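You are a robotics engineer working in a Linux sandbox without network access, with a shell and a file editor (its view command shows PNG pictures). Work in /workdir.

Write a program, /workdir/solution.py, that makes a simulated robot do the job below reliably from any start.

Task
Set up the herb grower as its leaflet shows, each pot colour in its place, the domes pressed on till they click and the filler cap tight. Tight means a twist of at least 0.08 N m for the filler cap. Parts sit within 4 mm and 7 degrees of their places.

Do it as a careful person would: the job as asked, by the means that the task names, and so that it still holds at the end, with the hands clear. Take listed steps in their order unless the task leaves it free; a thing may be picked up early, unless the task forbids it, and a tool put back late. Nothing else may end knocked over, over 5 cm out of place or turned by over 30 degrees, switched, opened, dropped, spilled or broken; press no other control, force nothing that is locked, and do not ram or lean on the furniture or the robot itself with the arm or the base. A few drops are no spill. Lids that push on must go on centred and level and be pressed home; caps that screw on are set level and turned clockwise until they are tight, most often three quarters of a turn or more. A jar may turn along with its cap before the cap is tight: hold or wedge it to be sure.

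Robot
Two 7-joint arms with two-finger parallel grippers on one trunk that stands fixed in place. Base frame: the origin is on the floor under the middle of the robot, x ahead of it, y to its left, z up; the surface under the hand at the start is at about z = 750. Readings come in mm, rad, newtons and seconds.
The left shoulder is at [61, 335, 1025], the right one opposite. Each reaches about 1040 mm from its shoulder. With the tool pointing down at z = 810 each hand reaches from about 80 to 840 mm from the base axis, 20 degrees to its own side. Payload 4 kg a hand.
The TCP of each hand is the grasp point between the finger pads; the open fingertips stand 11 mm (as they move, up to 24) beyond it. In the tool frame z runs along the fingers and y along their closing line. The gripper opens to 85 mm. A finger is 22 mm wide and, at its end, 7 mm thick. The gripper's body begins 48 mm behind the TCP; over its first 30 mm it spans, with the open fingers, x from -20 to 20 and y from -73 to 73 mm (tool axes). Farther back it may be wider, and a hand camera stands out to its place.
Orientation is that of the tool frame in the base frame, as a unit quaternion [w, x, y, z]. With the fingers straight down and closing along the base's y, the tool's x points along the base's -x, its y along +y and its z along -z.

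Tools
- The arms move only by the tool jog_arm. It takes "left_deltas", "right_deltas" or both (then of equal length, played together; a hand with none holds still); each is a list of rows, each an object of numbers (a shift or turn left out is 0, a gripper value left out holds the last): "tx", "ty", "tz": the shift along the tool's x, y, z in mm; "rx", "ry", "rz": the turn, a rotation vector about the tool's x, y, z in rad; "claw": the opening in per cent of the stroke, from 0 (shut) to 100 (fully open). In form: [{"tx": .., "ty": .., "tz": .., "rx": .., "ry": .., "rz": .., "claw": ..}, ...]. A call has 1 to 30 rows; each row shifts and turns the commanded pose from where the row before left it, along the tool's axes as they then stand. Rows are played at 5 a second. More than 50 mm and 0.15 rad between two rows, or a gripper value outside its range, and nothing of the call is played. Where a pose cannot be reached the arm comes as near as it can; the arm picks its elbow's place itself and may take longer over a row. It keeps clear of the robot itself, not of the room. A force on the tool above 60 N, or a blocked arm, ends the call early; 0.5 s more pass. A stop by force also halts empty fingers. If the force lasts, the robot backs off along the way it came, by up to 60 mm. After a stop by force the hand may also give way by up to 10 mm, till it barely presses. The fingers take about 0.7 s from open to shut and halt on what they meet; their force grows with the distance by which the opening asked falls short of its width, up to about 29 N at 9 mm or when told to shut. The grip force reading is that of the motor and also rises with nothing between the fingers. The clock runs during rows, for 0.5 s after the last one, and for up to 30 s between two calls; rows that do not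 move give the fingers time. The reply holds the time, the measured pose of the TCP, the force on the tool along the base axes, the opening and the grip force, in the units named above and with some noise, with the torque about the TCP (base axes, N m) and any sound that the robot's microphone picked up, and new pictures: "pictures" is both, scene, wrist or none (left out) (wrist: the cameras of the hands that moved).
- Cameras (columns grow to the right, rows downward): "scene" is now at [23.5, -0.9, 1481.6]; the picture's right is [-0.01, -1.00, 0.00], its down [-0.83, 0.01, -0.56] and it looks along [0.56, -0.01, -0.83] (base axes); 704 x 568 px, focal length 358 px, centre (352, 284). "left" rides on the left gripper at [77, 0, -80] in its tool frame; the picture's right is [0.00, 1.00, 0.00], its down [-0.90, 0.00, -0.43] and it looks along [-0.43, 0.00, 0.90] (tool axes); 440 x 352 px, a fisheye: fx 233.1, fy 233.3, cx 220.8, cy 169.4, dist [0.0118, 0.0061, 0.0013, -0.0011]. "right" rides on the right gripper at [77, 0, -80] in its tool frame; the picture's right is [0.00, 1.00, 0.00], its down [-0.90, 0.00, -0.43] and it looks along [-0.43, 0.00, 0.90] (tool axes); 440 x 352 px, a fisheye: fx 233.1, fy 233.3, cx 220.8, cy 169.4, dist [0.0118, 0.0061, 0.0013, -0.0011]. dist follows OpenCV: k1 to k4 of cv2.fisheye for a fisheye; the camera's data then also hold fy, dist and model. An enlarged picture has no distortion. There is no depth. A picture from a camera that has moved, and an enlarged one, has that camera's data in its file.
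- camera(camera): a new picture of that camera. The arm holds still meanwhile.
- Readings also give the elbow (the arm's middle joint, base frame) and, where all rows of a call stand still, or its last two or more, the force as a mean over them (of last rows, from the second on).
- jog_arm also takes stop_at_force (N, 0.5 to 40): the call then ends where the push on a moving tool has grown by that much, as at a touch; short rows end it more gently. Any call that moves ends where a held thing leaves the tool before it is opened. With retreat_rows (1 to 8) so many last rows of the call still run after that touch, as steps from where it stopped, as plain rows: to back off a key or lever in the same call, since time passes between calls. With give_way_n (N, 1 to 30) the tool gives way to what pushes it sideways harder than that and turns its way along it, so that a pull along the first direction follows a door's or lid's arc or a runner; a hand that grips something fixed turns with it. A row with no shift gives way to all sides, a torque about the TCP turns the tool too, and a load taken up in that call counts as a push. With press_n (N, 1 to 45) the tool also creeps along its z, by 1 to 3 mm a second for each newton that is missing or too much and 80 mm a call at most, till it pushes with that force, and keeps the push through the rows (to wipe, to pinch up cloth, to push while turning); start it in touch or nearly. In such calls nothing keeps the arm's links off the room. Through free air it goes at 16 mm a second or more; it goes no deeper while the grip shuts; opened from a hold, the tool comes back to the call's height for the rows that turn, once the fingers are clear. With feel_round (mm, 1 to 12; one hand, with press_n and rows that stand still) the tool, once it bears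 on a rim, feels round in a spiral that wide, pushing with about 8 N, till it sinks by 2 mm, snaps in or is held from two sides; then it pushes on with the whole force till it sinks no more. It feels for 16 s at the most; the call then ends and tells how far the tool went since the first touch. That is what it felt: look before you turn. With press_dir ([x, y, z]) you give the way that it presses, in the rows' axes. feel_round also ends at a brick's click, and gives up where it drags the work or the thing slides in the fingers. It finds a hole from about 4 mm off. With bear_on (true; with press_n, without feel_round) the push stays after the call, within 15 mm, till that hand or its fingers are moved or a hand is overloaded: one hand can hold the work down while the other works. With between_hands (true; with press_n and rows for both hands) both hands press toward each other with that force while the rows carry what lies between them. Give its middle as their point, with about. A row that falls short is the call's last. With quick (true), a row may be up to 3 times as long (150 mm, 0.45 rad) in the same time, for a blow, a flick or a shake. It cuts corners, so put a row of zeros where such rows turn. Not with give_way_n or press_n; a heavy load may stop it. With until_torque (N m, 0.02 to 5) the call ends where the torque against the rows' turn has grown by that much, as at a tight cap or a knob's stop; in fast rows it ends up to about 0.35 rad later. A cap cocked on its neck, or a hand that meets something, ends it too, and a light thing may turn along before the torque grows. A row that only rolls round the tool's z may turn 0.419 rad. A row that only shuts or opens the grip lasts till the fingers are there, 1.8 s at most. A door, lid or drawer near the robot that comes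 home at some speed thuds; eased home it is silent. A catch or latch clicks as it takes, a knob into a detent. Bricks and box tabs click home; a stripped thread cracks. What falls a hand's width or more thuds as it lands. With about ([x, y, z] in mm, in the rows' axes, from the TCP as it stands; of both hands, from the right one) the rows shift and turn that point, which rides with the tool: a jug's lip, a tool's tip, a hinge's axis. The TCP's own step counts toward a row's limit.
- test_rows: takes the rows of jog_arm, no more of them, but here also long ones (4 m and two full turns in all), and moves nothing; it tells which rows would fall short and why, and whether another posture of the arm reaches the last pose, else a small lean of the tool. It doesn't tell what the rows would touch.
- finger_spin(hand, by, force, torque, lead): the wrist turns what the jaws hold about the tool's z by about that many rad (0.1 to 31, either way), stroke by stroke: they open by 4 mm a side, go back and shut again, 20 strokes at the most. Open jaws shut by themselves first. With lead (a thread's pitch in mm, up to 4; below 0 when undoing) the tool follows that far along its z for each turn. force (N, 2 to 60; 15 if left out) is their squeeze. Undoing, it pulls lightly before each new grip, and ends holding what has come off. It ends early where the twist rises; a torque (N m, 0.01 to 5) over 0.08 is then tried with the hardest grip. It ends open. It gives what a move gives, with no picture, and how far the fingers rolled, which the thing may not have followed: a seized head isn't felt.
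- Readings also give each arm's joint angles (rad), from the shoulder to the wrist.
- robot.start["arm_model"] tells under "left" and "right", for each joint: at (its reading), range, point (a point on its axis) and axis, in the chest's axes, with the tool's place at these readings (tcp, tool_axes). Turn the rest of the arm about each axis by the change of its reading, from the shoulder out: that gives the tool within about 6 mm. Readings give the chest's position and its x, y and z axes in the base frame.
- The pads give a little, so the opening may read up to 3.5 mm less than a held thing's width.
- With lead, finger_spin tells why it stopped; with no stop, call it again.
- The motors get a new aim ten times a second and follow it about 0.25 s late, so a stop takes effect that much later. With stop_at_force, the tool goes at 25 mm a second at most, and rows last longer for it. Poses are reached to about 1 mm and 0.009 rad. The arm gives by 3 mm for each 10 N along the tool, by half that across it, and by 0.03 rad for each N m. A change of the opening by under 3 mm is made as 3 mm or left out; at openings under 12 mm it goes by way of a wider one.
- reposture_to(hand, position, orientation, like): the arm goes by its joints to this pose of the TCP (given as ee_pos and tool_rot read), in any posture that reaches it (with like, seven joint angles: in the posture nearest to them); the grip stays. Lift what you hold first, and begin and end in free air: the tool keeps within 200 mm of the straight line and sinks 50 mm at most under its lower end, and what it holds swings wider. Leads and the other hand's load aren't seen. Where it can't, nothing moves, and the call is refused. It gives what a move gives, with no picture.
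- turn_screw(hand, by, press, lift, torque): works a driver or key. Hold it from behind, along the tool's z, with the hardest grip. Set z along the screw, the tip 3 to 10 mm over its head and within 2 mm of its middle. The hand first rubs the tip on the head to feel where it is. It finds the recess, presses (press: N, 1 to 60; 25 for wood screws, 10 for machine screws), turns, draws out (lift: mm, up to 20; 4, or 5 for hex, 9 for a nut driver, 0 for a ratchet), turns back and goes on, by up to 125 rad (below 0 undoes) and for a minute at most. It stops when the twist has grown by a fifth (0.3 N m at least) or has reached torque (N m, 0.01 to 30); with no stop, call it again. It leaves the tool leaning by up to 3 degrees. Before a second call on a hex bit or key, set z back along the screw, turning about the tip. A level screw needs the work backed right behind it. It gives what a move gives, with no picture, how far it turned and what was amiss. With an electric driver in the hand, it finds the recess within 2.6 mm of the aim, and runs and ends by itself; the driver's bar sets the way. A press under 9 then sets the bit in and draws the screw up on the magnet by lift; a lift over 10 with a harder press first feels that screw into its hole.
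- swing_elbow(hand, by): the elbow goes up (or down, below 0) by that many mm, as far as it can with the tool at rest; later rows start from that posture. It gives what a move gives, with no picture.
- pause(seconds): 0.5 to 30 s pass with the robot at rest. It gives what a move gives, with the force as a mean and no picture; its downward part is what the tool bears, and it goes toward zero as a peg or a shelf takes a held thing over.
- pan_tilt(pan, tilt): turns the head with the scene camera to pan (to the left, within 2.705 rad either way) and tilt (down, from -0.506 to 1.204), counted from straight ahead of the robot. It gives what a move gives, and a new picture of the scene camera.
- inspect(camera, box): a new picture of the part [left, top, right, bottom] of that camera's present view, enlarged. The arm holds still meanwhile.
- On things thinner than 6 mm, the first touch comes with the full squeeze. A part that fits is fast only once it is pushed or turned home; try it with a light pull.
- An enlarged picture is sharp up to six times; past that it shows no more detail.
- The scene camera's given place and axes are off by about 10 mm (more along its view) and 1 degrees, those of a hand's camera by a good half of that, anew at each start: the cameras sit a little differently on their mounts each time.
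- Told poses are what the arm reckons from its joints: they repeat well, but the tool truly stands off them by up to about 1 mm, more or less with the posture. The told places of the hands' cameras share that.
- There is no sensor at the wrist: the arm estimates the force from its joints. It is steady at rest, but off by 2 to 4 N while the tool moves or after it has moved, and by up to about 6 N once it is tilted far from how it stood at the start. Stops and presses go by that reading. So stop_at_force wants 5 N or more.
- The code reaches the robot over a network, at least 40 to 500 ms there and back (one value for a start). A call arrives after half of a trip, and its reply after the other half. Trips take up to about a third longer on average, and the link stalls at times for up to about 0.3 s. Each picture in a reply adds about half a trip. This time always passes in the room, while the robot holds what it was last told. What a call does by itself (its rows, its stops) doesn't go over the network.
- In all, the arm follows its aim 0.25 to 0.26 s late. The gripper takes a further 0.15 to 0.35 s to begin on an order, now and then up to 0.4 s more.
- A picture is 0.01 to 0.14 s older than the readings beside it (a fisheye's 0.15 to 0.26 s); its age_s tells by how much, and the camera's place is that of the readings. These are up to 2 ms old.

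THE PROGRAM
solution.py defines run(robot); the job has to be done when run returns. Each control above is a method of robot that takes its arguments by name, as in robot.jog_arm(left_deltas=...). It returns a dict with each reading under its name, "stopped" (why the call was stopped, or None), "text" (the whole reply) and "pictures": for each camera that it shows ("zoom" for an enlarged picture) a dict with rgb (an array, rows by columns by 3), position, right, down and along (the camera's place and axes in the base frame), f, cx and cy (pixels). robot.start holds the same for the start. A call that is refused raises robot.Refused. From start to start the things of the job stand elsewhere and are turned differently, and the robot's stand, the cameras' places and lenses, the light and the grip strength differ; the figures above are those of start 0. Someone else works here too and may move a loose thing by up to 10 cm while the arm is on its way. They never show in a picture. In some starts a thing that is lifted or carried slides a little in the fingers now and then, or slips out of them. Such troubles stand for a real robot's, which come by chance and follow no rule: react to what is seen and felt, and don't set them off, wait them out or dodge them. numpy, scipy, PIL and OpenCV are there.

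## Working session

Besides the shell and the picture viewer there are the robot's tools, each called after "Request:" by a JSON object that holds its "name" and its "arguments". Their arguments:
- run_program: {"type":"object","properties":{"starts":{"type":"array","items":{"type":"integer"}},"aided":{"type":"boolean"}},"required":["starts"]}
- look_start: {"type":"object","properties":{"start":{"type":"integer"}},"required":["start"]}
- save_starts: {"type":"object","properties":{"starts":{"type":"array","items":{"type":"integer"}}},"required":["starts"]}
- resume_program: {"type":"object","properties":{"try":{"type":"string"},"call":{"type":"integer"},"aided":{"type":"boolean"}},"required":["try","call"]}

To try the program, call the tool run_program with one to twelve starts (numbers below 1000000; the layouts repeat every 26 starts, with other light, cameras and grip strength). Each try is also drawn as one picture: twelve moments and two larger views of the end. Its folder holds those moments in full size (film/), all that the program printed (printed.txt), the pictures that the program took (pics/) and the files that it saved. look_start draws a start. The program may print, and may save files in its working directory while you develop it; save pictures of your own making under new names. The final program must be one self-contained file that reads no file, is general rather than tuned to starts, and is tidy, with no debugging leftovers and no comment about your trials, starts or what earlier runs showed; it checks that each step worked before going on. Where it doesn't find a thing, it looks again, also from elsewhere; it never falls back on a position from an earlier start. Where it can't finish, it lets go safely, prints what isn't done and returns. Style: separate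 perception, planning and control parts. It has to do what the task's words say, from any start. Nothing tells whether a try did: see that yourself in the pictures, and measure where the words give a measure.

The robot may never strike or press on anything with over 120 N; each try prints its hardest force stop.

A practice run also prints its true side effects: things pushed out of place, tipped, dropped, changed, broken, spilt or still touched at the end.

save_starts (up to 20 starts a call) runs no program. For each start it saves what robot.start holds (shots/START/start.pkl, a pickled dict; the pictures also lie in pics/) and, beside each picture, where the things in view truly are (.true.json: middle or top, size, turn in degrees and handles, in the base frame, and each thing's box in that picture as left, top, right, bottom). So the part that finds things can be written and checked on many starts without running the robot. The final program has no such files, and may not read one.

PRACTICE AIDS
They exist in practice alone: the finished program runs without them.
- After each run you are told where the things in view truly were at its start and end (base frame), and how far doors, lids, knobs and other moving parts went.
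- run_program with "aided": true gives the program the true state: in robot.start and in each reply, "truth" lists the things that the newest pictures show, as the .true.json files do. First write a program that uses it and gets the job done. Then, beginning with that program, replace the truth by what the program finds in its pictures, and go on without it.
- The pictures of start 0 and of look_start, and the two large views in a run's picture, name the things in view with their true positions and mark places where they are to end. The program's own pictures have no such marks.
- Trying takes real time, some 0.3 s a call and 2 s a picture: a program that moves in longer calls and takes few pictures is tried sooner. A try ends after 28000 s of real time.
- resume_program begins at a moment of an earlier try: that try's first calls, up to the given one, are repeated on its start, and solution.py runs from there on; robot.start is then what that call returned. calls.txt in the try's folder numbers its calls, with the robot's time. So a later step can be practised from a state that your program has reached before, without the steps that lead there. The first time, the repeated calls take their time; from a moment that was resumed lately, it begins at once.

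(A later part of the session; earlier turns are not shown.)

```bash
cd /workdir; cat dev/p2*.py | tail -n +421
```

```text
            fill(mask, self._project(pose(upper)) - corner, 0)
        return mask, corner

    def _match(self, pose, reach):
        """Slides the silhouette by up to `reach` pixels; gives the best score and the pose there."""
        mask, corner = self._silhouette(pose)
        low = np.maximum(corner - reach, 0)
        high = np.minimum(corner + mask.shape[::-1] + reach, self.like.shape[::-1])
        if np.any(high - low < mask.shape[::-1]) or not mask.any():
            return 0.0, pose
        window = np.s_[low[1]:high[1], low[0]:high[0]]
        like, unknown = self.like[window], 1 - self.known[window]
        inner = mask.astype(np.float32)
        ring = cv2.dilate(inner, disc(4)) - inner
        scores = (cv2.matchTemplate(like + 0.5 * unknown, inner / inner.sum(), cv2.TM_CCORR)
                  - cv2.matchTemplate(like + 0.1 * unknown, ring / ring.sum(), cv2.TM_CCORR))
        _, score, _, at = cv2.minMaxLoc(scores)
        middle = pose(np.vstack(self.kind.marks).mean(0))
        return score, pose.shifted(self._unproject(self._project(middle) + low + at - corner, middle[2]) - middle)

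    def _candidates(self, pixel, attitude):
        steps = 1 if self.kind.is_round and abs(attitude[2, 2]) > 0.9 else 24 if self.kind.is_round else 90
        for yaw in np.arange(steps) * 2 * np.pi / steps:
            pose = resting(self.kind, attitude, yaw, (0, 0), self.floor)
            middle = pose(np.vstack(self.kind.marks).mean(0))
            yield pose.shifted(self._unproject(pixel, middle[2]) - middle)

    def _best(self, pixel, reach):
        best = (0.0, None)
        for rank, attitude in enumerate(self.kind.rests):
            _, pose = max((self._match(pose, reach) for pose in self._candidates(pixel, attitude)), key=lambda m: m[0])
            score, pose = self._match(pose, 3)
            best = max(best, (score - 0.03 * bool(rank), pose), key=lambda m: m[0])
            if best[0] > 0.85:
                break
        return best

    def find(self):
        """The parts of this kind that the view shows."""
        things = []
        count, labels, stats, _ = cv2.connectedComponentsWithStats((self.like > 0.5).astype(np.uint8))
        for label in range(1, count):
            for _ in range(3):
                pixels = np.argwhere((labels == label) & (self.like > 0.5))[:, ::-1]
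                if len(pixels) < 20:
                    break
                area = self._silhouette(next(self._candidates(pixels.mean(0), self.kind.rests[0])))[0].sum()
                if not 0.3 < len(pixels) / max(area, 1) < 5:
                    break
                reach = int(max(5, np.ptp(pixels, axis=0).max() * (0.2 if len(pixels) < 1.3 * area else 0.5)))
                score, pose = self._best(pixels.mean(0), reach)
                if score < 0.45:
                    break
                things.append(Thing(self.kind, pose, score))
                used = np.zeros(self.like.shape, np.uint8)
                for mark in self.kind.marks:
                    fill(used, self._project(pose(mark)))
                used = cv2.dilate(used, disc(1)) > 0
                self.like[used], self.known[used] = 0, 0
        return things


def colour_match(view, thing, covers):
    """How much more a part's silhouette has of the part's colour than the ring around it."""
    inner = view.cover([thing.pose(mark) for mark in thing.kind.marks])
    inner &= ~view.cover([thing.pose(upper) for upper, _ in thing.kind.holes])
    ring = view.cover(thing.solids(), 6 * view.scale(thing.middle)) & ~view.cover(thing.solids(), 1)
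    clear = ~view.blind & ~view.cover(solids_of(covers))
    like = view.likeness(thing.kind.colour)
    inside, around = (like[mask & clear].sum() / max(10, np.sum(mask & clear)) for mask in (inner, ring))
    return inside - 0.7 * around


# ---- The tank, and the cameras' mounts as measured on it --------------------------------------

def tank_rim(view, near, reach, yaws):
    """The tank within `reach` of a place, by the thin light line of its rim; None if it doesn't show.

    Its rim is sought at several heights, since the camera may be nearer or farther than it is told to be.
    """
    cell, best = 1.5, (0.2, None)
    steps = np.arange(-reach - 150, reach + 150, cell)
    xs, ys = np.meshgrid(near[0] + steps, near[1] + steps)
    for floor in TABLE + np.arange(-21, 22, 7 if reach < 100 else 14):
        pixels = view.project(np.stack([xs, ys, np.full_like(xs, floor + TANK_RIM)], -1))
        light = sample(np.log(view.rgb[..., 2] + 6), pixels)
        line = ramp(cv2.morphologyEx(light, cv2.MORPH_TOPHAT, disc(4)), 0.02, 0.12) * view.holds(pixels)
        line = cv2.GaussianBlur((line * sample(view.likeness('grey'), pixels)).astype(np.float32), (0, 0), 1.2)
        for yaw in yaws:
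            template = np.zeros((200, 200), np.float32)
            corners = flat_pose(0, 0, 0, yaw)(plate((-73.2, 73.2), (-118.2, 118.2), 0))[[0, 1, 3, 2], :2] / cell + 100
            cv2.polylines(template, [np.round(corners).astype(np.int32)], True, 1.0)
            _, score, _, at = cv2.minMaxLoc(cv2.matchTemplate(line, template / template.sum(), cv2.TM_CCORR))
            if score > best[0]:
                best = (score, Thing(TANK, flat_pose(xs[0, at[0] + 100], ys[at[1] + 100, 0], floor, yaw), score))
    return best[1]


def sight_tank(view, near, reach, yaws):
    """The tank as one view shows it, scored by how well its shape fits; None if it doesn't show."""
    seen = tank_rim(view, near, reach, yaws)
    if seen:
        seen.pose, seen.score = fit([view], seen, (5, 5, 10, 0.015, 0.015, 0.02), 5.0)
    return seen if seen and seen.score > 0.75 else None


def find_tank(views):
    """The tank as the best of some views from above shows it; None if none does."""
    tanks = filter(None, (sight_tank(view, view.eye().p, 260, np.arange(-30, 31, 2) * DEG) for view in views))
    tank = max(tanks, key=lambda thing: thing.score, default=None)
    return tank and Thing(TANK, flat_pose(*tank.pose.p[:2], TABLE, bearing(tank.pose.R[:, 0])))


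def solve_mounts(edges, tank):
    """Sets the tank's pose and the cameras' mounts to suit its edges in some views, each a little off by itself."""
    cameras = list({e.view.camera.name: e.view.camera for e in edges}.values())
    sigma = np.r_[30, 30, 0.3, 0.05, np.tile(np.repeat([6, 0.012], 3), len(cameras)),
                  np.tile(np.repeat([0.7, 0.0014], 3), len(edges))]

    def posed(x):
        return tank.pose.moved(np.r_[x[:3], 0, 0, x[3]], tank.pose.p)

    def misses(x):
        pose, mounts = posed(x), x[4:].reshape(-1, 6)
        return np.concatenate([e.misses(pose, mounts[cameras.index(e.view.camera)] + own)
                               for e, own in zip(edges, mounts[len(cameras):])])

    x = np.zeros(len(sigma))
    for tolerance in (100, 3, 1):
        x = robust_solve(misses, x, sigma, tolerance)
    tank.pose = posed(x)
    for camera, mount in zip(cameras, x[4:].reshape(-1, 6)):
        camera.mount = mount


def calibrate(views, tank):
    """Learns the tank's pose and the mounts of the cameras from some views; gives the views that bear them out."""
    yaws = bearing(tank.pose.R[:, 0]) + np.arange(-3, 3.1, 1.5) * DEG
    sightings = [(view, sight_tank(view, tank.middle, 40, yaws)) for view in views]
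    edges = [Edges(view, TANK, seen.pose, (), 2.0) for view, seen in sightings if seen]
    for _ in range(2):
        if edges:
            solve_mounts(edges, tank)
        fits = [(view, *fit([view], tank, (3, 3, 3, 0.01, 0.01, 0.02))) for view in views if share_shown(view, tank) > 0.4]
        edges = [Edges(view, TANK, pose, (), 2.0) for view, pose, quality in fits
                 if quality > 0.75 and length(pose(TANK.middle) - tank.middle) < 6]
    return [e.view for e in edges]


# ---- What is on the table ------------------------------------------------------------------

CELL, MAP_CORNER, MAP_SHAPE = 2.0, np.array([100.0, -900.0]), (520, 900)
SURE = 0.62                                     # the score from which a sighting is trusted
TALLEST = 330.0                                 # the height taken for what no view sees past


def overlap(a, b):
    """Whether two things would have to share the same room."""
    if RACK in (a.kind, b.kind) and (a.kind.is_round or b.kind.is_round):
        return False
    if length(a.middle - b.middle) > 0.7 * (a.kind.size + b.kind.size):
        return False
    return any(other.depth_of(np.vstack([thing.pose(thing.kind.skin)] + [s.mean(0) for s in thing.solids()])).max() > 2.2
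               for thing, other in ((a, b), (b, a)))


def paint(things, grow=0):
    """A map of the table with the height of some things."""
    heights = np.full(MAP_SHAPE, TABLE, np.float32)
    for solid in sorted(solids_of(things), key=lambda solid: solid[:, 2].max()):
        fill(heights, (solid[:, :2] - MAP_CORNER)[:, ::-1] / CELL, float(solid[:, 2].max()))
    return cv2.dilate(heights, disc(grow / CELL)) if grow else heights


class Bench:
    """What is known of the table: the grower so far, the loose parts, and the heights of all else."""

    def __init__(self, tank):
        self.tank = tank
        self.built = [tank]
        self.loose = []
        self.doubts = []                        # the sightings that a close look did not bear out
        self.clutter = np.full(MAP_SHAPE, TABLE, np.float32)

    def things(self, but=None):
        return [thing for thing in self.built + self.loose if thing is not but]

    def credit(self, thing):
        return thing.score - 0.15 * sum(doubt.kind is thing.kind and length(doubt.middle - thing.middle) < 40
                                        for doubt in self.doubts)

    def parts(self, kind):
        """The loose parts of a kind; of more sightings than the kit has parts, the surest ones."""
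        left = kind.count - sum(thing.kind is kind for thing in self.built)
        seen = [thing for thing in self.loose if thing.kind is kind and self.credit(thing) > 0.42]
        return sorted(seen, key=self.credit, reverse=True)[:left]

    def accounts_for_all(self, held):
        """Whether the place of every part is known, but for one of this kind in the hand."""
        kinds = [thing.kind for thing in self.built] + [held]
        return all(kinds.count(kind) + len(self.parts(kind)) >= kind.count for kind in KINDS if kind is not RACK)

    def move_grower(self, change):
        for thing in self.built:
            thing.pose = change @ thing.pose

    def track_grower(self, view, added=(), far=False):
        """Follows the grower, with some parts just added, to where a view shows it; tells whether it does show it."""
        things = [*self.built, *added]
        base, covers = things[:2][-1], things[2:]
        thing = Thing(base.kind.seated, base.pose)
        if far:
            pose, quality = seek(view, thing, 112, 4, np.arange(-30, 31, 2) * DEG, covers)
        else:
            pose, quality = fit([view], thing, (2, 2, 0, 0, 0, 0.01), 4.0, covers=covers)
        if quality > 0.7:
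            self.move_grower(pose @ base.pose.inverse())
        return quality > 0.7

    def floor(self, thing):
        """The height of what a thing stands on."""
        if thing.bottom > TABLE + TANK_RIM:
            return self.built[:2][-1].pose.p[2] + DECK_TOP
        for rack in self.parts(RACK):
            if thing.kind.is_round and rack.depth_of(np.r_[thing.middle[:2], TABLE + RACK_PLATE / 2]) > 0:
                return TABLE + RACK_PLATE
        return TABLE

    def _judge(self, views, thing, shown=0.7):
        """Fits a thing anew to the views that show it well, and scores it; None if there are none."""
        views = [view for view in views if share_shown(view, thing, self.built) > shown]
        if not views:
            return None
        pose, edges = fit_resting(views, thing, 5.0, self.built)
        thing = Thing(thing.kind, pose)
        beside = [other for other in self.built if other.top > thing.middle[2]]
        colour = np.mean([colour_match(view, thing, beside) for view in views])
        thing.score = (edges + colour) / 2 - 0.06 * (abs(thing.pose.R[2] - thing.kind.rests[0][2]).max() > 0.3)
        return thing

    def _recheck(self, views, thing):
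        """A known thing as some views show it now; a glimpse at the border only tells that it is still there."""
        seen = self._judge(views, thing)
        central = any(view.holds(view.project(thing.middle), 0.2 * view.shape[0]) for view in views)
        return seen if seen and (central or seen.score < 0.4) else thing

    def notice(self, views):
        """Brings the loose things up to date with what some views show."""
        covers = solids_of(self.built)
        for kind in KINDS:
            if sum(thing.kind is kind for thing in self.built) == kind.count:
                continue
            sightings = [self._recheck(views, thing) for thing in self.loose if thing.kind is kind]
            for view in views:
                for thing in Finder(view, kind, TABLE, covers).find():
                    if not any(other.score > 0.7 and length(thing.middle - other.middle) < 8 for other in sightings):
                        thing.pose = thing.pose.shifted(Z * (self.floor(thing) - TABLE))
                        sightings += filter(None, [self._judge(views, thing)])
            others = [thing for thing in self.loose if thing.kind is not kind]
            self.loose = []
            for thing in sorted(others + sightings, key=lambda thing: -thing.score):
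                if thing.score > 0.5 and thing.middle[0] > 260 and not any(overlap(thing, other) for other in self.things()):
                    self.loose.append(thing)
        self.clutter[paint(self.sure_things(), 12) > TABLE] = TABLE

    def _rests_near(self, thing):
        """The ways for a round part to rest flat on what is under it that are near to its pose."""
        axis, floor = thing.pose.R[:, 2], self.floor(thing)
        return [Thing(thing.kind, resting(thing.kind, rest, bearing(axis), thing.middle, floor))
                for rest in thing.kind.rests[:2] + [turn(Y * np.pi)]
                if abs(angle_between(axis, Z) - angle_between(rest[:, 2], Z)) < 15 * DEG and thing.bottom < floor + 10]

    def _is_propped(self, thing):
        """Whether something known touches a part from the side or from below, so that it may well be askew."""
        points = thing.pose(thing.kind.skin)
        touched = any(-3 < other.depth_of(points).max() < 4 for other in self.things() if other.kind is not thing.kind
                      or length(other.middle - thing.middle) > 20)
        return touched and thing.bottom > TABLE - 3

    def study(self, views, thing):
        """Replaces a round part by what views from several sides show of it; gives None if they don't bear it out."""
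        kind, options = thing.kind, []
        self.loose = [other for other in self.loose if other is not thing]
        free = [Thing(kind, pose) for pose in fit_free(views, thing, self.built)]
        flat = [rest for guess in free + [thing] for rest in self._rests_near(guess)]
        askew = [guess for guess in free if self._is_propped(guess) or abs(guess.bottom - TABLE) < 3]
        for guess in flat + askew:
            seen = self._judge(views, guess, 0.4)
            if seen and not any(length(seen.middle - other.middle) < 15 for other in self.built):
                options.append((seen.score - (0 if guess in flat else 0.04 if self._is_propped(guess) else 0.12), seen))
        merit, seen = max(options, key=lambda option: option[0], default=(0, None))
        if merit < SURE - 0.04:
            self.doubts.append(thing)
            return None
        self.loose = [other for other in self.loose if other.score > 0.8 and other.kind is not kind
                      or not overlap(seen, other)] + [seen]
        return seen

    def sure_things(self):
        return self.built + [thing for kind in KINDS for thing in self.parts(kind) if thing.score > SURE]

    def carve(self, views):
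        """Maps the unknown things: they stand where no view sees the table, as high as no view sees past them."""
        known = solids_of(self.sure_things())
        cells = np.stack(np.meshgrid(*(np.arange(1, n, 2) for n in MAP_SHAPE), indexing='ij'), -1) * CELL + MAP_CORNER
        heights, seen = np.full(cells.shape[:2], TALLEST, np.float32), np.zeros(cells.shape[:2], bool)
        for view in views:
            other = ~((view.likeness('wood') > 0.4) | view.cover(known, 5))
            other = cv2.morphologyEx(other.astype(np.uint8), cv2.MORPH_OPEN, disc(2))
            other = cv2.morphologyEx(other, cv2.MORPH_CLOSE, disc(10)).astype(np.float32)
            blind = view.blind.astype(np.float32)
            for height in (0, 160, 200, 240, 280):
                pixels = view.project(np.dstack([cells, np.full(heights.shape, TABLE + max(height, 4))]))
                shown = view.holds(pixels) & (sample(blind, pixels) < 0.5)
                heights[shown & (sample(other, pixels) < 0.5) & (heights > height)] = height
                seen |= shown & (height == 0)
        table = np.zeros(heights.shape, np.uint8)
        fill(table, np.argwhere(cv2.erode((heights == 0).astype(np.uint8), disc(4)))[:, ::-1])
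        heights[~(seen & (table > 0)) & (cells[..., 0] < self.tank.middle[0] + 200)] = 0
        heights = cv2.morphologyEx(heights, cv2.MORPH_OPEN, disc(1))
        self.clutter = TABLE + cv2.resize(heights, MAP_SHAPE[::-1], interpolation=cv2.INTER_NEAREST)
```

```bash
cd /workdir; cat dev/p0*.py dev/p1*.py
```

```text
"""Sets up the herb grower as its leaflet shows.

The parts of this file, in order: geometry, the kit, perception, planning, control, the job.
Lengths are in mm and angles in rad; the base frame has x ahead, y to the left and z up.
"""
import copy
from functools import lru_cache
from itertools import chain

import cv2
import numpy as np
from scipy.spatial import ConvexHull
from scipy.spatial.transform import Rotation

# ======================================================================================
# Geometry
# ======================================================================================

X, Y, Z = np.eye(3)
DEG = np.pi / 180


def turn(vector):
    """The rotation matrix of a rotation vector."""
    return cv2.Rodrigues(np.asarray(vector, float))[0]


def turn_vector(matrix):
    return Rotation.from_matrix(matrix).as_rotvec()


def unit(vector):
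    return vector / (np.linalg.norm(vector, axis=-1, keepdims=True) + 1e-12)


def length(vector):
    return float(np.linalg.norm(vector))


def wrap(angle):
    return (angle + np.pi) % (2 * np.pi) - np.pi


def ramp(value, low, high):
    """0 at `low`, 1 at `high` and beyond; `high` may be the smaller one."""
    return np.clip((value - low) / (high - low), 0, 1)


def bearing(vector):
    return float(np.arctan2(vector[1], vector[0]))


def angle_between(a, b):
    return float(np.arctan2(length(np.cross(a, b)), a @ b))


def turn_onto(a, b):
    """The least rotation that takes direction a to direction b."""
    return turn(unit(np.cross(a, b)) * angle_between(a, b))


class Pose:
    """A rigid transform; `@` chains poses and calling it moves points."""

    def __init__(self, p=(0, 0, 0), R=np.eye(3)):
        self.p = np.array(p, float)
        self.R = np.array(R, float)

    def __matmul__(self, other):
        return Pose(self.R @ other.p + self.p, self.R @ other.R)

    def __call__(self, points):
        return np.asarray(points, float) @ self.R.T + self.p

    def inverse(self):
        return Pose(-self.R.T @ self.p, self.R.T)

    def shifted(self, by):
        return Pose(self.p + by, self.R)

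    def moved(self, twist, pivot):
        """Shifted by twist[:3] and turned by twist[3:] about the point `pivot`."""
        R = turn(twist[3:])
        return Pose(R @ (self.p - pivot) + pivot + twist[:3], R @ self.R)


def flat_pose(x, y, z, yaw=0.0):
    return Pose((x, y, z), turn(Z * yaw))


def box(xs, ys, zs):
    """The corners of a box."""
    return np.array([(x, y, z) for x in xs for y in ys for z in zs], float)


def plate(xs, ys, z):
    return box(xs, ys, (z,))


def lathe(profile, at=(0, 0), sides=48):
    """The vertices of a round convex solid from its (radius, height) pairs."""
    a = np.arange(sides) * 2 * np.pi / sides
    return np.vstack([np.c_[at[0] + r * np.cos(a), at[1] + r * np.sin(a), np.full(sides, float(z))]
                      for r, z in profile])


def faces(solid):
    """The planes (outward normal, offset) that bound a convex solid."""
    return np.unique(ConvexHull(solid).equations.round(5), axis=0)


def skin(solids, spacing):
    """Points all over the surface of some convex solids."""
    points = []
    for solid in solids:
        for corners in solid[ConvexHull(solid).simplices]:
            n = int(np.ceil(1.5 * np.linalg.norm(corners - np.roll(corners, 1, 0), axis=1).max() / spacing))
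            points.append(np.array([(i, j, n - i - j) for i in range(n + 1) for j in range(n + 1 - i)]) @ corners / n)
    points = np.vstack(list(solids) + points)
    return points[np.unique(np.round(points / spacing), axis=0, return_index=True)[1]]


# ======================================================================================
# The kit: the shapes of its parts, and their places as the leaflet shows them
# ======================================================================================

TABLE = 750.0


class Grip:
    """Where a part may be held, in the part's own frame."""

    def __init__(self, point, width, depth, axis=None, firm=True):
        self.point = np.array(point, float)     # midway between the pads
        self.width = width
        self.depth = depth                      # how far below the point the fingers reach
        self.axis = axis                        # the closing line; None for any line across a round part
        self.firm = firm                        # whether the part can be pushed home by it


class Kind:
    """A kind of part. Its frame has z up and the origin under the part as it stands when mounted."""

    def __init__(self, name, colour, solids, count=1, marks=None, holes=(), rings=(), grips=(), spare_grips=(),
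                 rests=None, is_round=False, shading=None, alike=()):
        self.name, self.colour, self.count = name, colour, count
        self.solids = solids                    # convex pieces that make up its body
        self.marks = marks or solids            # convex pieces whose outline shows in pictures
        self.holes = holes                      # pairs of the upper and lower edge of each hole
        self.rings = rings                      # circles round it that show from close by
        self.grips = grips
        self.spare_grips = spare_grips          # for a part that lies where the usual ones don't get at it
        self.is_round = is_round
        self.shading = shading                  # its marks' edges: +1 lighter, -1 darker, 0 either, None by colour
        self.rests = rests or [np.eye(3)]       # the attitudes in which it can lie, the likeliest first
        self.points = np.vstack(solids)
        self.middle = (self.points.min(0) + self.points.max(0)) / 2
        self.size = float(np.ptp(self.points, axis=0).max())
        self.height = float(np.ptp(self.points[:, 2]))
        self.faces = [faces(solid) for solid in solids]
        self.skin = skin(solids, 8)
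        if is_round:
            alike = [Z * yaw for yaw in np.arange(15, 360, 15) * DEG]
        self.held = self.seated = self          # the features to know it by in the hand, and in its seat
        self.symmetries = [Pose()] + [Pose().moved(np.r_[0, 0, 0, vector], self.middle) for vector in alike]

    def showing(self, marks=(), holes=(), rings=(), shading=0, colour=None):
        """This kind with other features to know it by."""
        kind = copy.copy(self)
        kind.marks, kind.holes, kind.rings, kind.shading = list(marks), holes, rings, shading
        kind.colour = colour or self.colour
        return kind

    def squeezed(self, line, share):
        """This round kind as it looks while a grip along a line leaves it a share of its width."""
        across = np.cross(line, Z)
        squeeze = np.eye(3) + (1 - share) * (0.1 * np.outer(across, across) - np.outer(line, line))
        return self.showing([mark @ squeeze for mark in self.marks], rings=[ring @ squeeze for ring in self.rings],
                            shading=self.shading)


def lying(rise):
    """The attitude of a round part on its side, its top end raised by this angle."""
    return turn(Y * (np.pi / 2 - rise))


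POT_SHOULDER, POT_STEP, POT_TOP, POT_FLOOR = 39.5, 43.8, 51.0, 3.3


def pot_kind(colour, count):
    solids = [lathe([(13, 0), (18, POT_SHOULDER)]), lathe([(22.3, POT_SHOULDER), (22.3, 50), (21.3, POT_TOP)])]
    return Kind(colour + ' pot', colour, solids, count, grips=[Grip((0, 0, 45.5), 44.6, 10.5)],
                spare_grips=[Grip((0, 0, 47), 44.6, 6), Grip((0, 0, 9), 28.3, 7)],
                rests=[np.eye(3), lying(12.7 * DEG), turn(Y * np.pi)], is_round=True)


POTS = {'green': pot_kind('green', 2), 'yellow': pot_kind('yellow', 2), 'purple': pot_kind('purple', 1)}
PLUG = Kind('plug', 'brown', [lathe([(9.8, 0), (12.5, 54)])], 5, grips=[Grip((0, 0, 48), 24.5, 11)],
            spare_grips=[Grip((0, 0, 30), 22.9, 9), Grip((0, 0, 11), 21, 9)],
            rests=[np.eye(3), lying(2.9 * DEG)], is_round=True)
DOME = Kind('dome', 'clear', [lathe([(18.6, 0), (19, 1), (19, 31), (17, 34), (11, 36.3), (0, 37)])], 5,
            rings=[lathe([(19, z)]) for z in (9.4, 11.3, 30.3)],
            grips=[Grip((0, 0, 19), 38, 8.5)], rests=[np.eye(3), lying(0)], is_round=True)
CAP = Kind('filler cap', 'orange', [lathe([(15, 0), (15, 14)])], grips=[Grip((0, 0, 8), 30, 4.5)], is_round=True)
CAP_PITCH, CAP_TORQUE = 2.8, 0.16
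FLOAT_COLLAR = 50.0
FLOAT_HEAD = [lathe([(10.5, FLOAT_COLLAR), (10.5, 53.3)]), lathe([(7.5, 53.3), (7.5, 78), (5.5, 80)])]
FLOAT = Kind('level float', 'red', [lathe([(6, 0), (6, FLOAT_COLLAR)])] + FLOAT_HEAD, marks=FLOAT_HEAD,
             grips=[Grip((0, 0, 67), 15, 11)], spare_grips=[Grip((0, 0, 28), 12, 5)],
             rests=[np.eye(3), lying(5 * DEG)], is_round=True)
POLE_LENGTH = 190.0
POLE = Kind('lamp pole', 'grey', [box((-6, 6), (-10, 10), (0, POLE_LENGTH))], shading=+1, rests=[lying(0)],
            marks=[box((-6,), (-10, 10), (0, POLE_LENGTH))], alike=np.eye(3) * np.pi,
            grips=[Grip((0, 0, 150), 20, 5, Y), Grip((0, 0, 40), 20, 5, Y),
                   Grip((0, 0, 95), 20, 5, Y, firm=False)])
LAMP_SOCKET = 30.0
LAMP_BLOCKS = [((-111.5, -56.8), (-84.7, 84.7), (0, 8)), ((-99.5, -10.3), (-8.8, 8.8), (8, 25)),
               ((-10.3, 10.3), (-14.2, 14.2), (2, 31.8))]
LAMP = Kind('lamp', 'grey', [box(*block) for block in LAMP_BLOCKS], shading=+1,
            marks=[plate(xs, ys, zs[1]) for xs, ys, zs in LAMP_BLOCKS],
            grips=[Grip((0, 0, 20), 28.4, 13, Y), Grip((-66, 0, 18), 17.6, 8.5, Y, firm=False),
                   Grip((-84, 30, 4), 54.7, 3, X, firm=False), Grip((-84, -30, 4), 54.7, 3, X, firm=False)])

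# The deck's frame is the tank's but for its height: x runs to the back, where the socket is, and y to the left.
DECK_LIP, DECK_TOP, NECK_TOP = 8.0, 12.5, 25.5
POT_PLACES = [('green', (34.5, 75)), ('purple', (34.5, 0)), ('yellow', (34.5, -75)),
              ('yellow', (-32, 40)), ('green', (-32, -40))]
FLOAT_PLACE, CAP_PLACE = (-44, 96), (-44, -95.5)
DECK_HOLES = [(18.3, place) for _, place in POT_PLACES] + [(6.8, FLOAT_PLACE)]
DECK_PLATE = box((-75, 75), (-120, 120), (DECK_LIP, DECK_TOP))
DECK = Kind('pot deck', 'dark', [DECK_PLATE, box((-71, 71), (-116, 116), (0, DECK_LIP)),
                                 box((-35, -5), (-5, 5), (DECK_TOP, 31)),
                                 lathe([(11, DECK_TOP), (11, NECK_TOP)], CAP_PLACE)], shading=-1,
            marks=[DECK_PLATE], grips=[Grip((-20, 0, 23), 10, 8.5, Y)],
            holes=[(lathe([(r, DECK_TOP)], at), lathe([(r, DECK_LIP)], at)) for r, at in DECK_HOLES])
TANK_RIM, SOCKET_X, SOCKET_FLOOR = 69.5, 84.7, 29.7
TANK = Kind('tank', 'grey', [box((-75, 75), (-120, 120), (0, TANK_RIM)), box((75, 94), (-13.6, 13.6), (0, TANK_RIM))],
            marks=[plate((-75, 75), (-120, 120), TANK_RIM), plate((75.4, 94), (-13.6, 13.6), TANK_RIM)], shading=+1,
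            holes=[(plate((-71.5, 71.5), (-116.5, 116.5), TANK_RIM),) * 2,
                   (plate((SOCKET_X - 6.4, SOCKET_X + 6.4), (-10.3, 10.3), TANK_RIM),) * 2])
RACK_PLATE = 5.0
RACK = Kind('rack', 'dark', [box((-21.5, 21.5), (-142, 142), (0, RACK_PLATE))] +
            [lathe([(14, RACK_PLATE), (14, 18)], (0, y), 12) for y in (122, 72, 22, -28, -78)] +
            [lathe([(10, RACK_PLATE), (10, 25)], (0, -126), 12)],
            marks=[box((-21.5, 21.5), (-142, 142), (0, RACK_PLATE))], shading=-1)

DECK.seated = DECK.showing([box((-75.2, 75.2), (-120.2, 120.2), (DECK_LIP, DECK_TOP))], shading=-1)
DECK.held = DECK.showing(DECK.seated.marks, DECK.holes, shading=-1)
PLUG.seated = PLUG.showing([lathe([(12.5, 54)])], shading=None, colour='peat')
FLOAT.held = FLOAT.seated = FLOAT.showing(FLOAT.solids)
POLE.held = POLE.seated = POLE.showing(POLE.solids + [plate((-6, 6), (-10, 10), POLE_LENGTH)])
LAMP.held = LAMP.seated = LAMP.showing(LAMP.marks)

KINDS = [RACK, DECK, LAMP, POLE, *POTS.values(), PLUG, CAP, FLOAT, DOME]


class Thing:
    """One part, where it is believed to be."""

    def __init__(self, kind, pose, score=1.0):
        self.kind, self.pose, self.score = kind, pose, score

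    @property
    def middle(self):
        return self.pose(self.kind.middle)

    @property
    def upright(self):
        return self.pose.R[2, 2] > 0.95

    @property
    def bottom(self):
        return self.pose(self.kind.points)[:, 2].min()

    @property
    def top(self):
        return self.pose(self.kind.points)[:, 2].max()

    def solids(self):
        return [self.pose(solid) for solid in self.kind.solids]

    def depth_of(self, points):
        """How deep each point lies inside this part; below zero outside it."""
        local = self.pose.inverse()(points)
        return np.max([-(local @ planes[:, :3].T + planes[:, 3]).max(-1) for planes in self.kind.faces], axis=0)

    def hides(self, eye, points):
        """Which points lie behind this part as seen from `eye`."""
        hidden = np.zeros(len(points), bool)
        inverse = self.pose.inverse()
        eye, rays = inverse(eye), (points - eye) @ self.pose.R
        for planes in self.kind.faces:
            outside, rate = planes[:, :3] @ eye + planes[:, 3] - 0.3, rays @ planes[:, :3].T
            crossing = -outside / np.where(rate == 0, 1e-9, rate)
            enters, leaves = np.where(rate < 0, crossing, 0).max(1), np.where(rate >= 0, crossing, 0.995).min(1)
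            hidden |= enters < leaves
        return hidden


def solids_of(things):
    return [solid for thing in things for solid in thing.solids()]


def resting(kind, attitude, yaw, xy, floor):
    """The pose of a part that rests on a level floor with its middle over xy."""
    R = turn(Z * yaw) @ attitude
    middle = R @ kind.middle
    return Pose((xy[0] - middle[0], xy[1] - middle[1], floor - (kind.points @ R[2]).min()), R)


class Seat:
    """Where a part is to go: its pose on the part in another seat, and how it goes in."""

    def __init__(self, kind, base, offset, mouth=None, entry=0.0, drop=0.0, push=0.0, thread=0.0):
        self.kind, self.base, self.offset = kind, base, offset
        self.mouth = mouth                      # the features of the carrier to aim by
        self.entry = entry                      # how far above its seat the part can first touch something
        self.drop = drop                        # from how far above its seat it may be left to slide home
        self.push = push                        # the force that it is pressed home with
        self.thread = thread                    # how much of the way it has to be screwed
        self.part = None                        # the part in it, once that is mounted

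    @property
    def carrier(self):
        return self.base and self.base.part

    @property
    def pose(self):
        return self.carrier.pose @ self.offset if self.base else self.offset


def leaflet():
    """The seats of the grower in the order of the leaflet's steps; the first is the tank's."""
    *pot_holes, float_hole = (DECK.showing(holes=[hole]) for hole in DECK.holes)
    bore = lathe([(8.4, NECK_TOP)], CAP_PLACE)
    neck = DECK.showing([lathe([(10.9, NECK_TOP)], CAP_PLACE)], [(bore, bore)])
    socket = TANK.showing(TANK.marks[1:], TANK.holes[1:])

    tank = Seat(TANK, None, Pose())
    deck = Seat(DECK, tank, Pose((0, 0, TANK_RIM - DECK_LIP)), TANK, DECK_LIP)
    pots = [Seat(POTS[colour], deck, Pose((*place, DECK_TOP - POT_SHOULDER)), hole, POT_SHOULDER, drop=14)
            for (colour, place), hole in zip(POT_PLACES, pot_holes)]
    rims = [pot.kind.showing(pot.kind.marks[1:], shading=None) for pot in pots]
    plugs = [Seat(PLUG, pot, Pose((0, 0, POT_FLOOR)), rim, POT_TOP - POT_FLOOR, drop=22) for pot, rim in zip(pots, rims)]
    domes = [Seat(DOME, pot, Pose((0, 0, POT_STEP)), rim, 16, push=28) for pot, rim in zip(pots, rims)]
    cap = Seat(CAP, deck, Pose((*CAP_PLACE, NECK_TOP - 11)), neck, 11, push=10, thread=5.5)
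    level = Seat(FLOAT, deck, Pose((*FLOAT_PLACE, DECK_TOP - FLOAT_COLLAR)), float_hole, FLOAT_COLLAR, drop=14)
    pole = Seat(POLE, tank, Pose((SOCKET_X, 0, SOCKET_FLOOR)), socket, TANK_RIM - SOCKET_FLOOR, push=12)
    lamp = Seat(LAMP, pole, Pose((0, 0, POLE_LENGTH - LAMP_SOCKET)), None, LAMP_SOCKET - 2, push=10)
    return [tank, deck, *pots, *plugs, *domes, cap, level, pole, lamp]


# ---- The hand, in the tool frame -------------------------------------------------------

STROKE = 85.0
CAMERA = Pose((77, 0, -80), np.array([[0, -0.9032, -0.4293], [1, 0, 0], [0, -0.4293, 0.9032]]))
HAND_BODY = [lathe([(36, -76), (46, -135), (47, -310)], sides=16), box((-64, -35), (-22, 22), (-128, -68)),
             box((35, 104), (-17, 17), (-114, -72)), box((35, 84), (-50, 50), (-168, -122))]


def tip_reach(gap):
    """How far the fingertips stand beyond the TCP at this opening; they swing on links."""
    return float(np.sqrt(57.15 ** 2 - (gap / 2 - 5.2) ** 2) - 32.8)


def finger_solids(gap, tip=None):
    half, tip = gap / 2, tip_reach(gap) if tip is None else tip
    finger = np.vstack([plate((-11, 11), (half, half + 7), tip), plate((-11, 11), (half, half + 13), tip - 36)])
    link = np.vstack([plate((-14, 14), (half, half + 16), tip - 36), plate((-20, 20), (half - 4, half + 31), tip - 50),
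                      plate((-20, 20), (0, max(half + 31, 50)), -78)])
    return [finger, finger * (1, -1, 1), link, link * (1, -1, 1), box((-20, 20), (-38, 38), (-78, -48))]


@lru_cache(maxsize=None)
def hand_skin(gap, width):
    """Points on the hand, its body padded, its fingers this far apart and as far out as when they hold that width."""
    solids = finger_solids(gap, tip_reach(width))
    body = [solid + 7 * np.sign(solid - solid.mean(0)) for solid in HAND_BODY]
    return np.vstack([skin(solids[:2], 4), skin(solids[2:], 9), skin(body, 14)])
```

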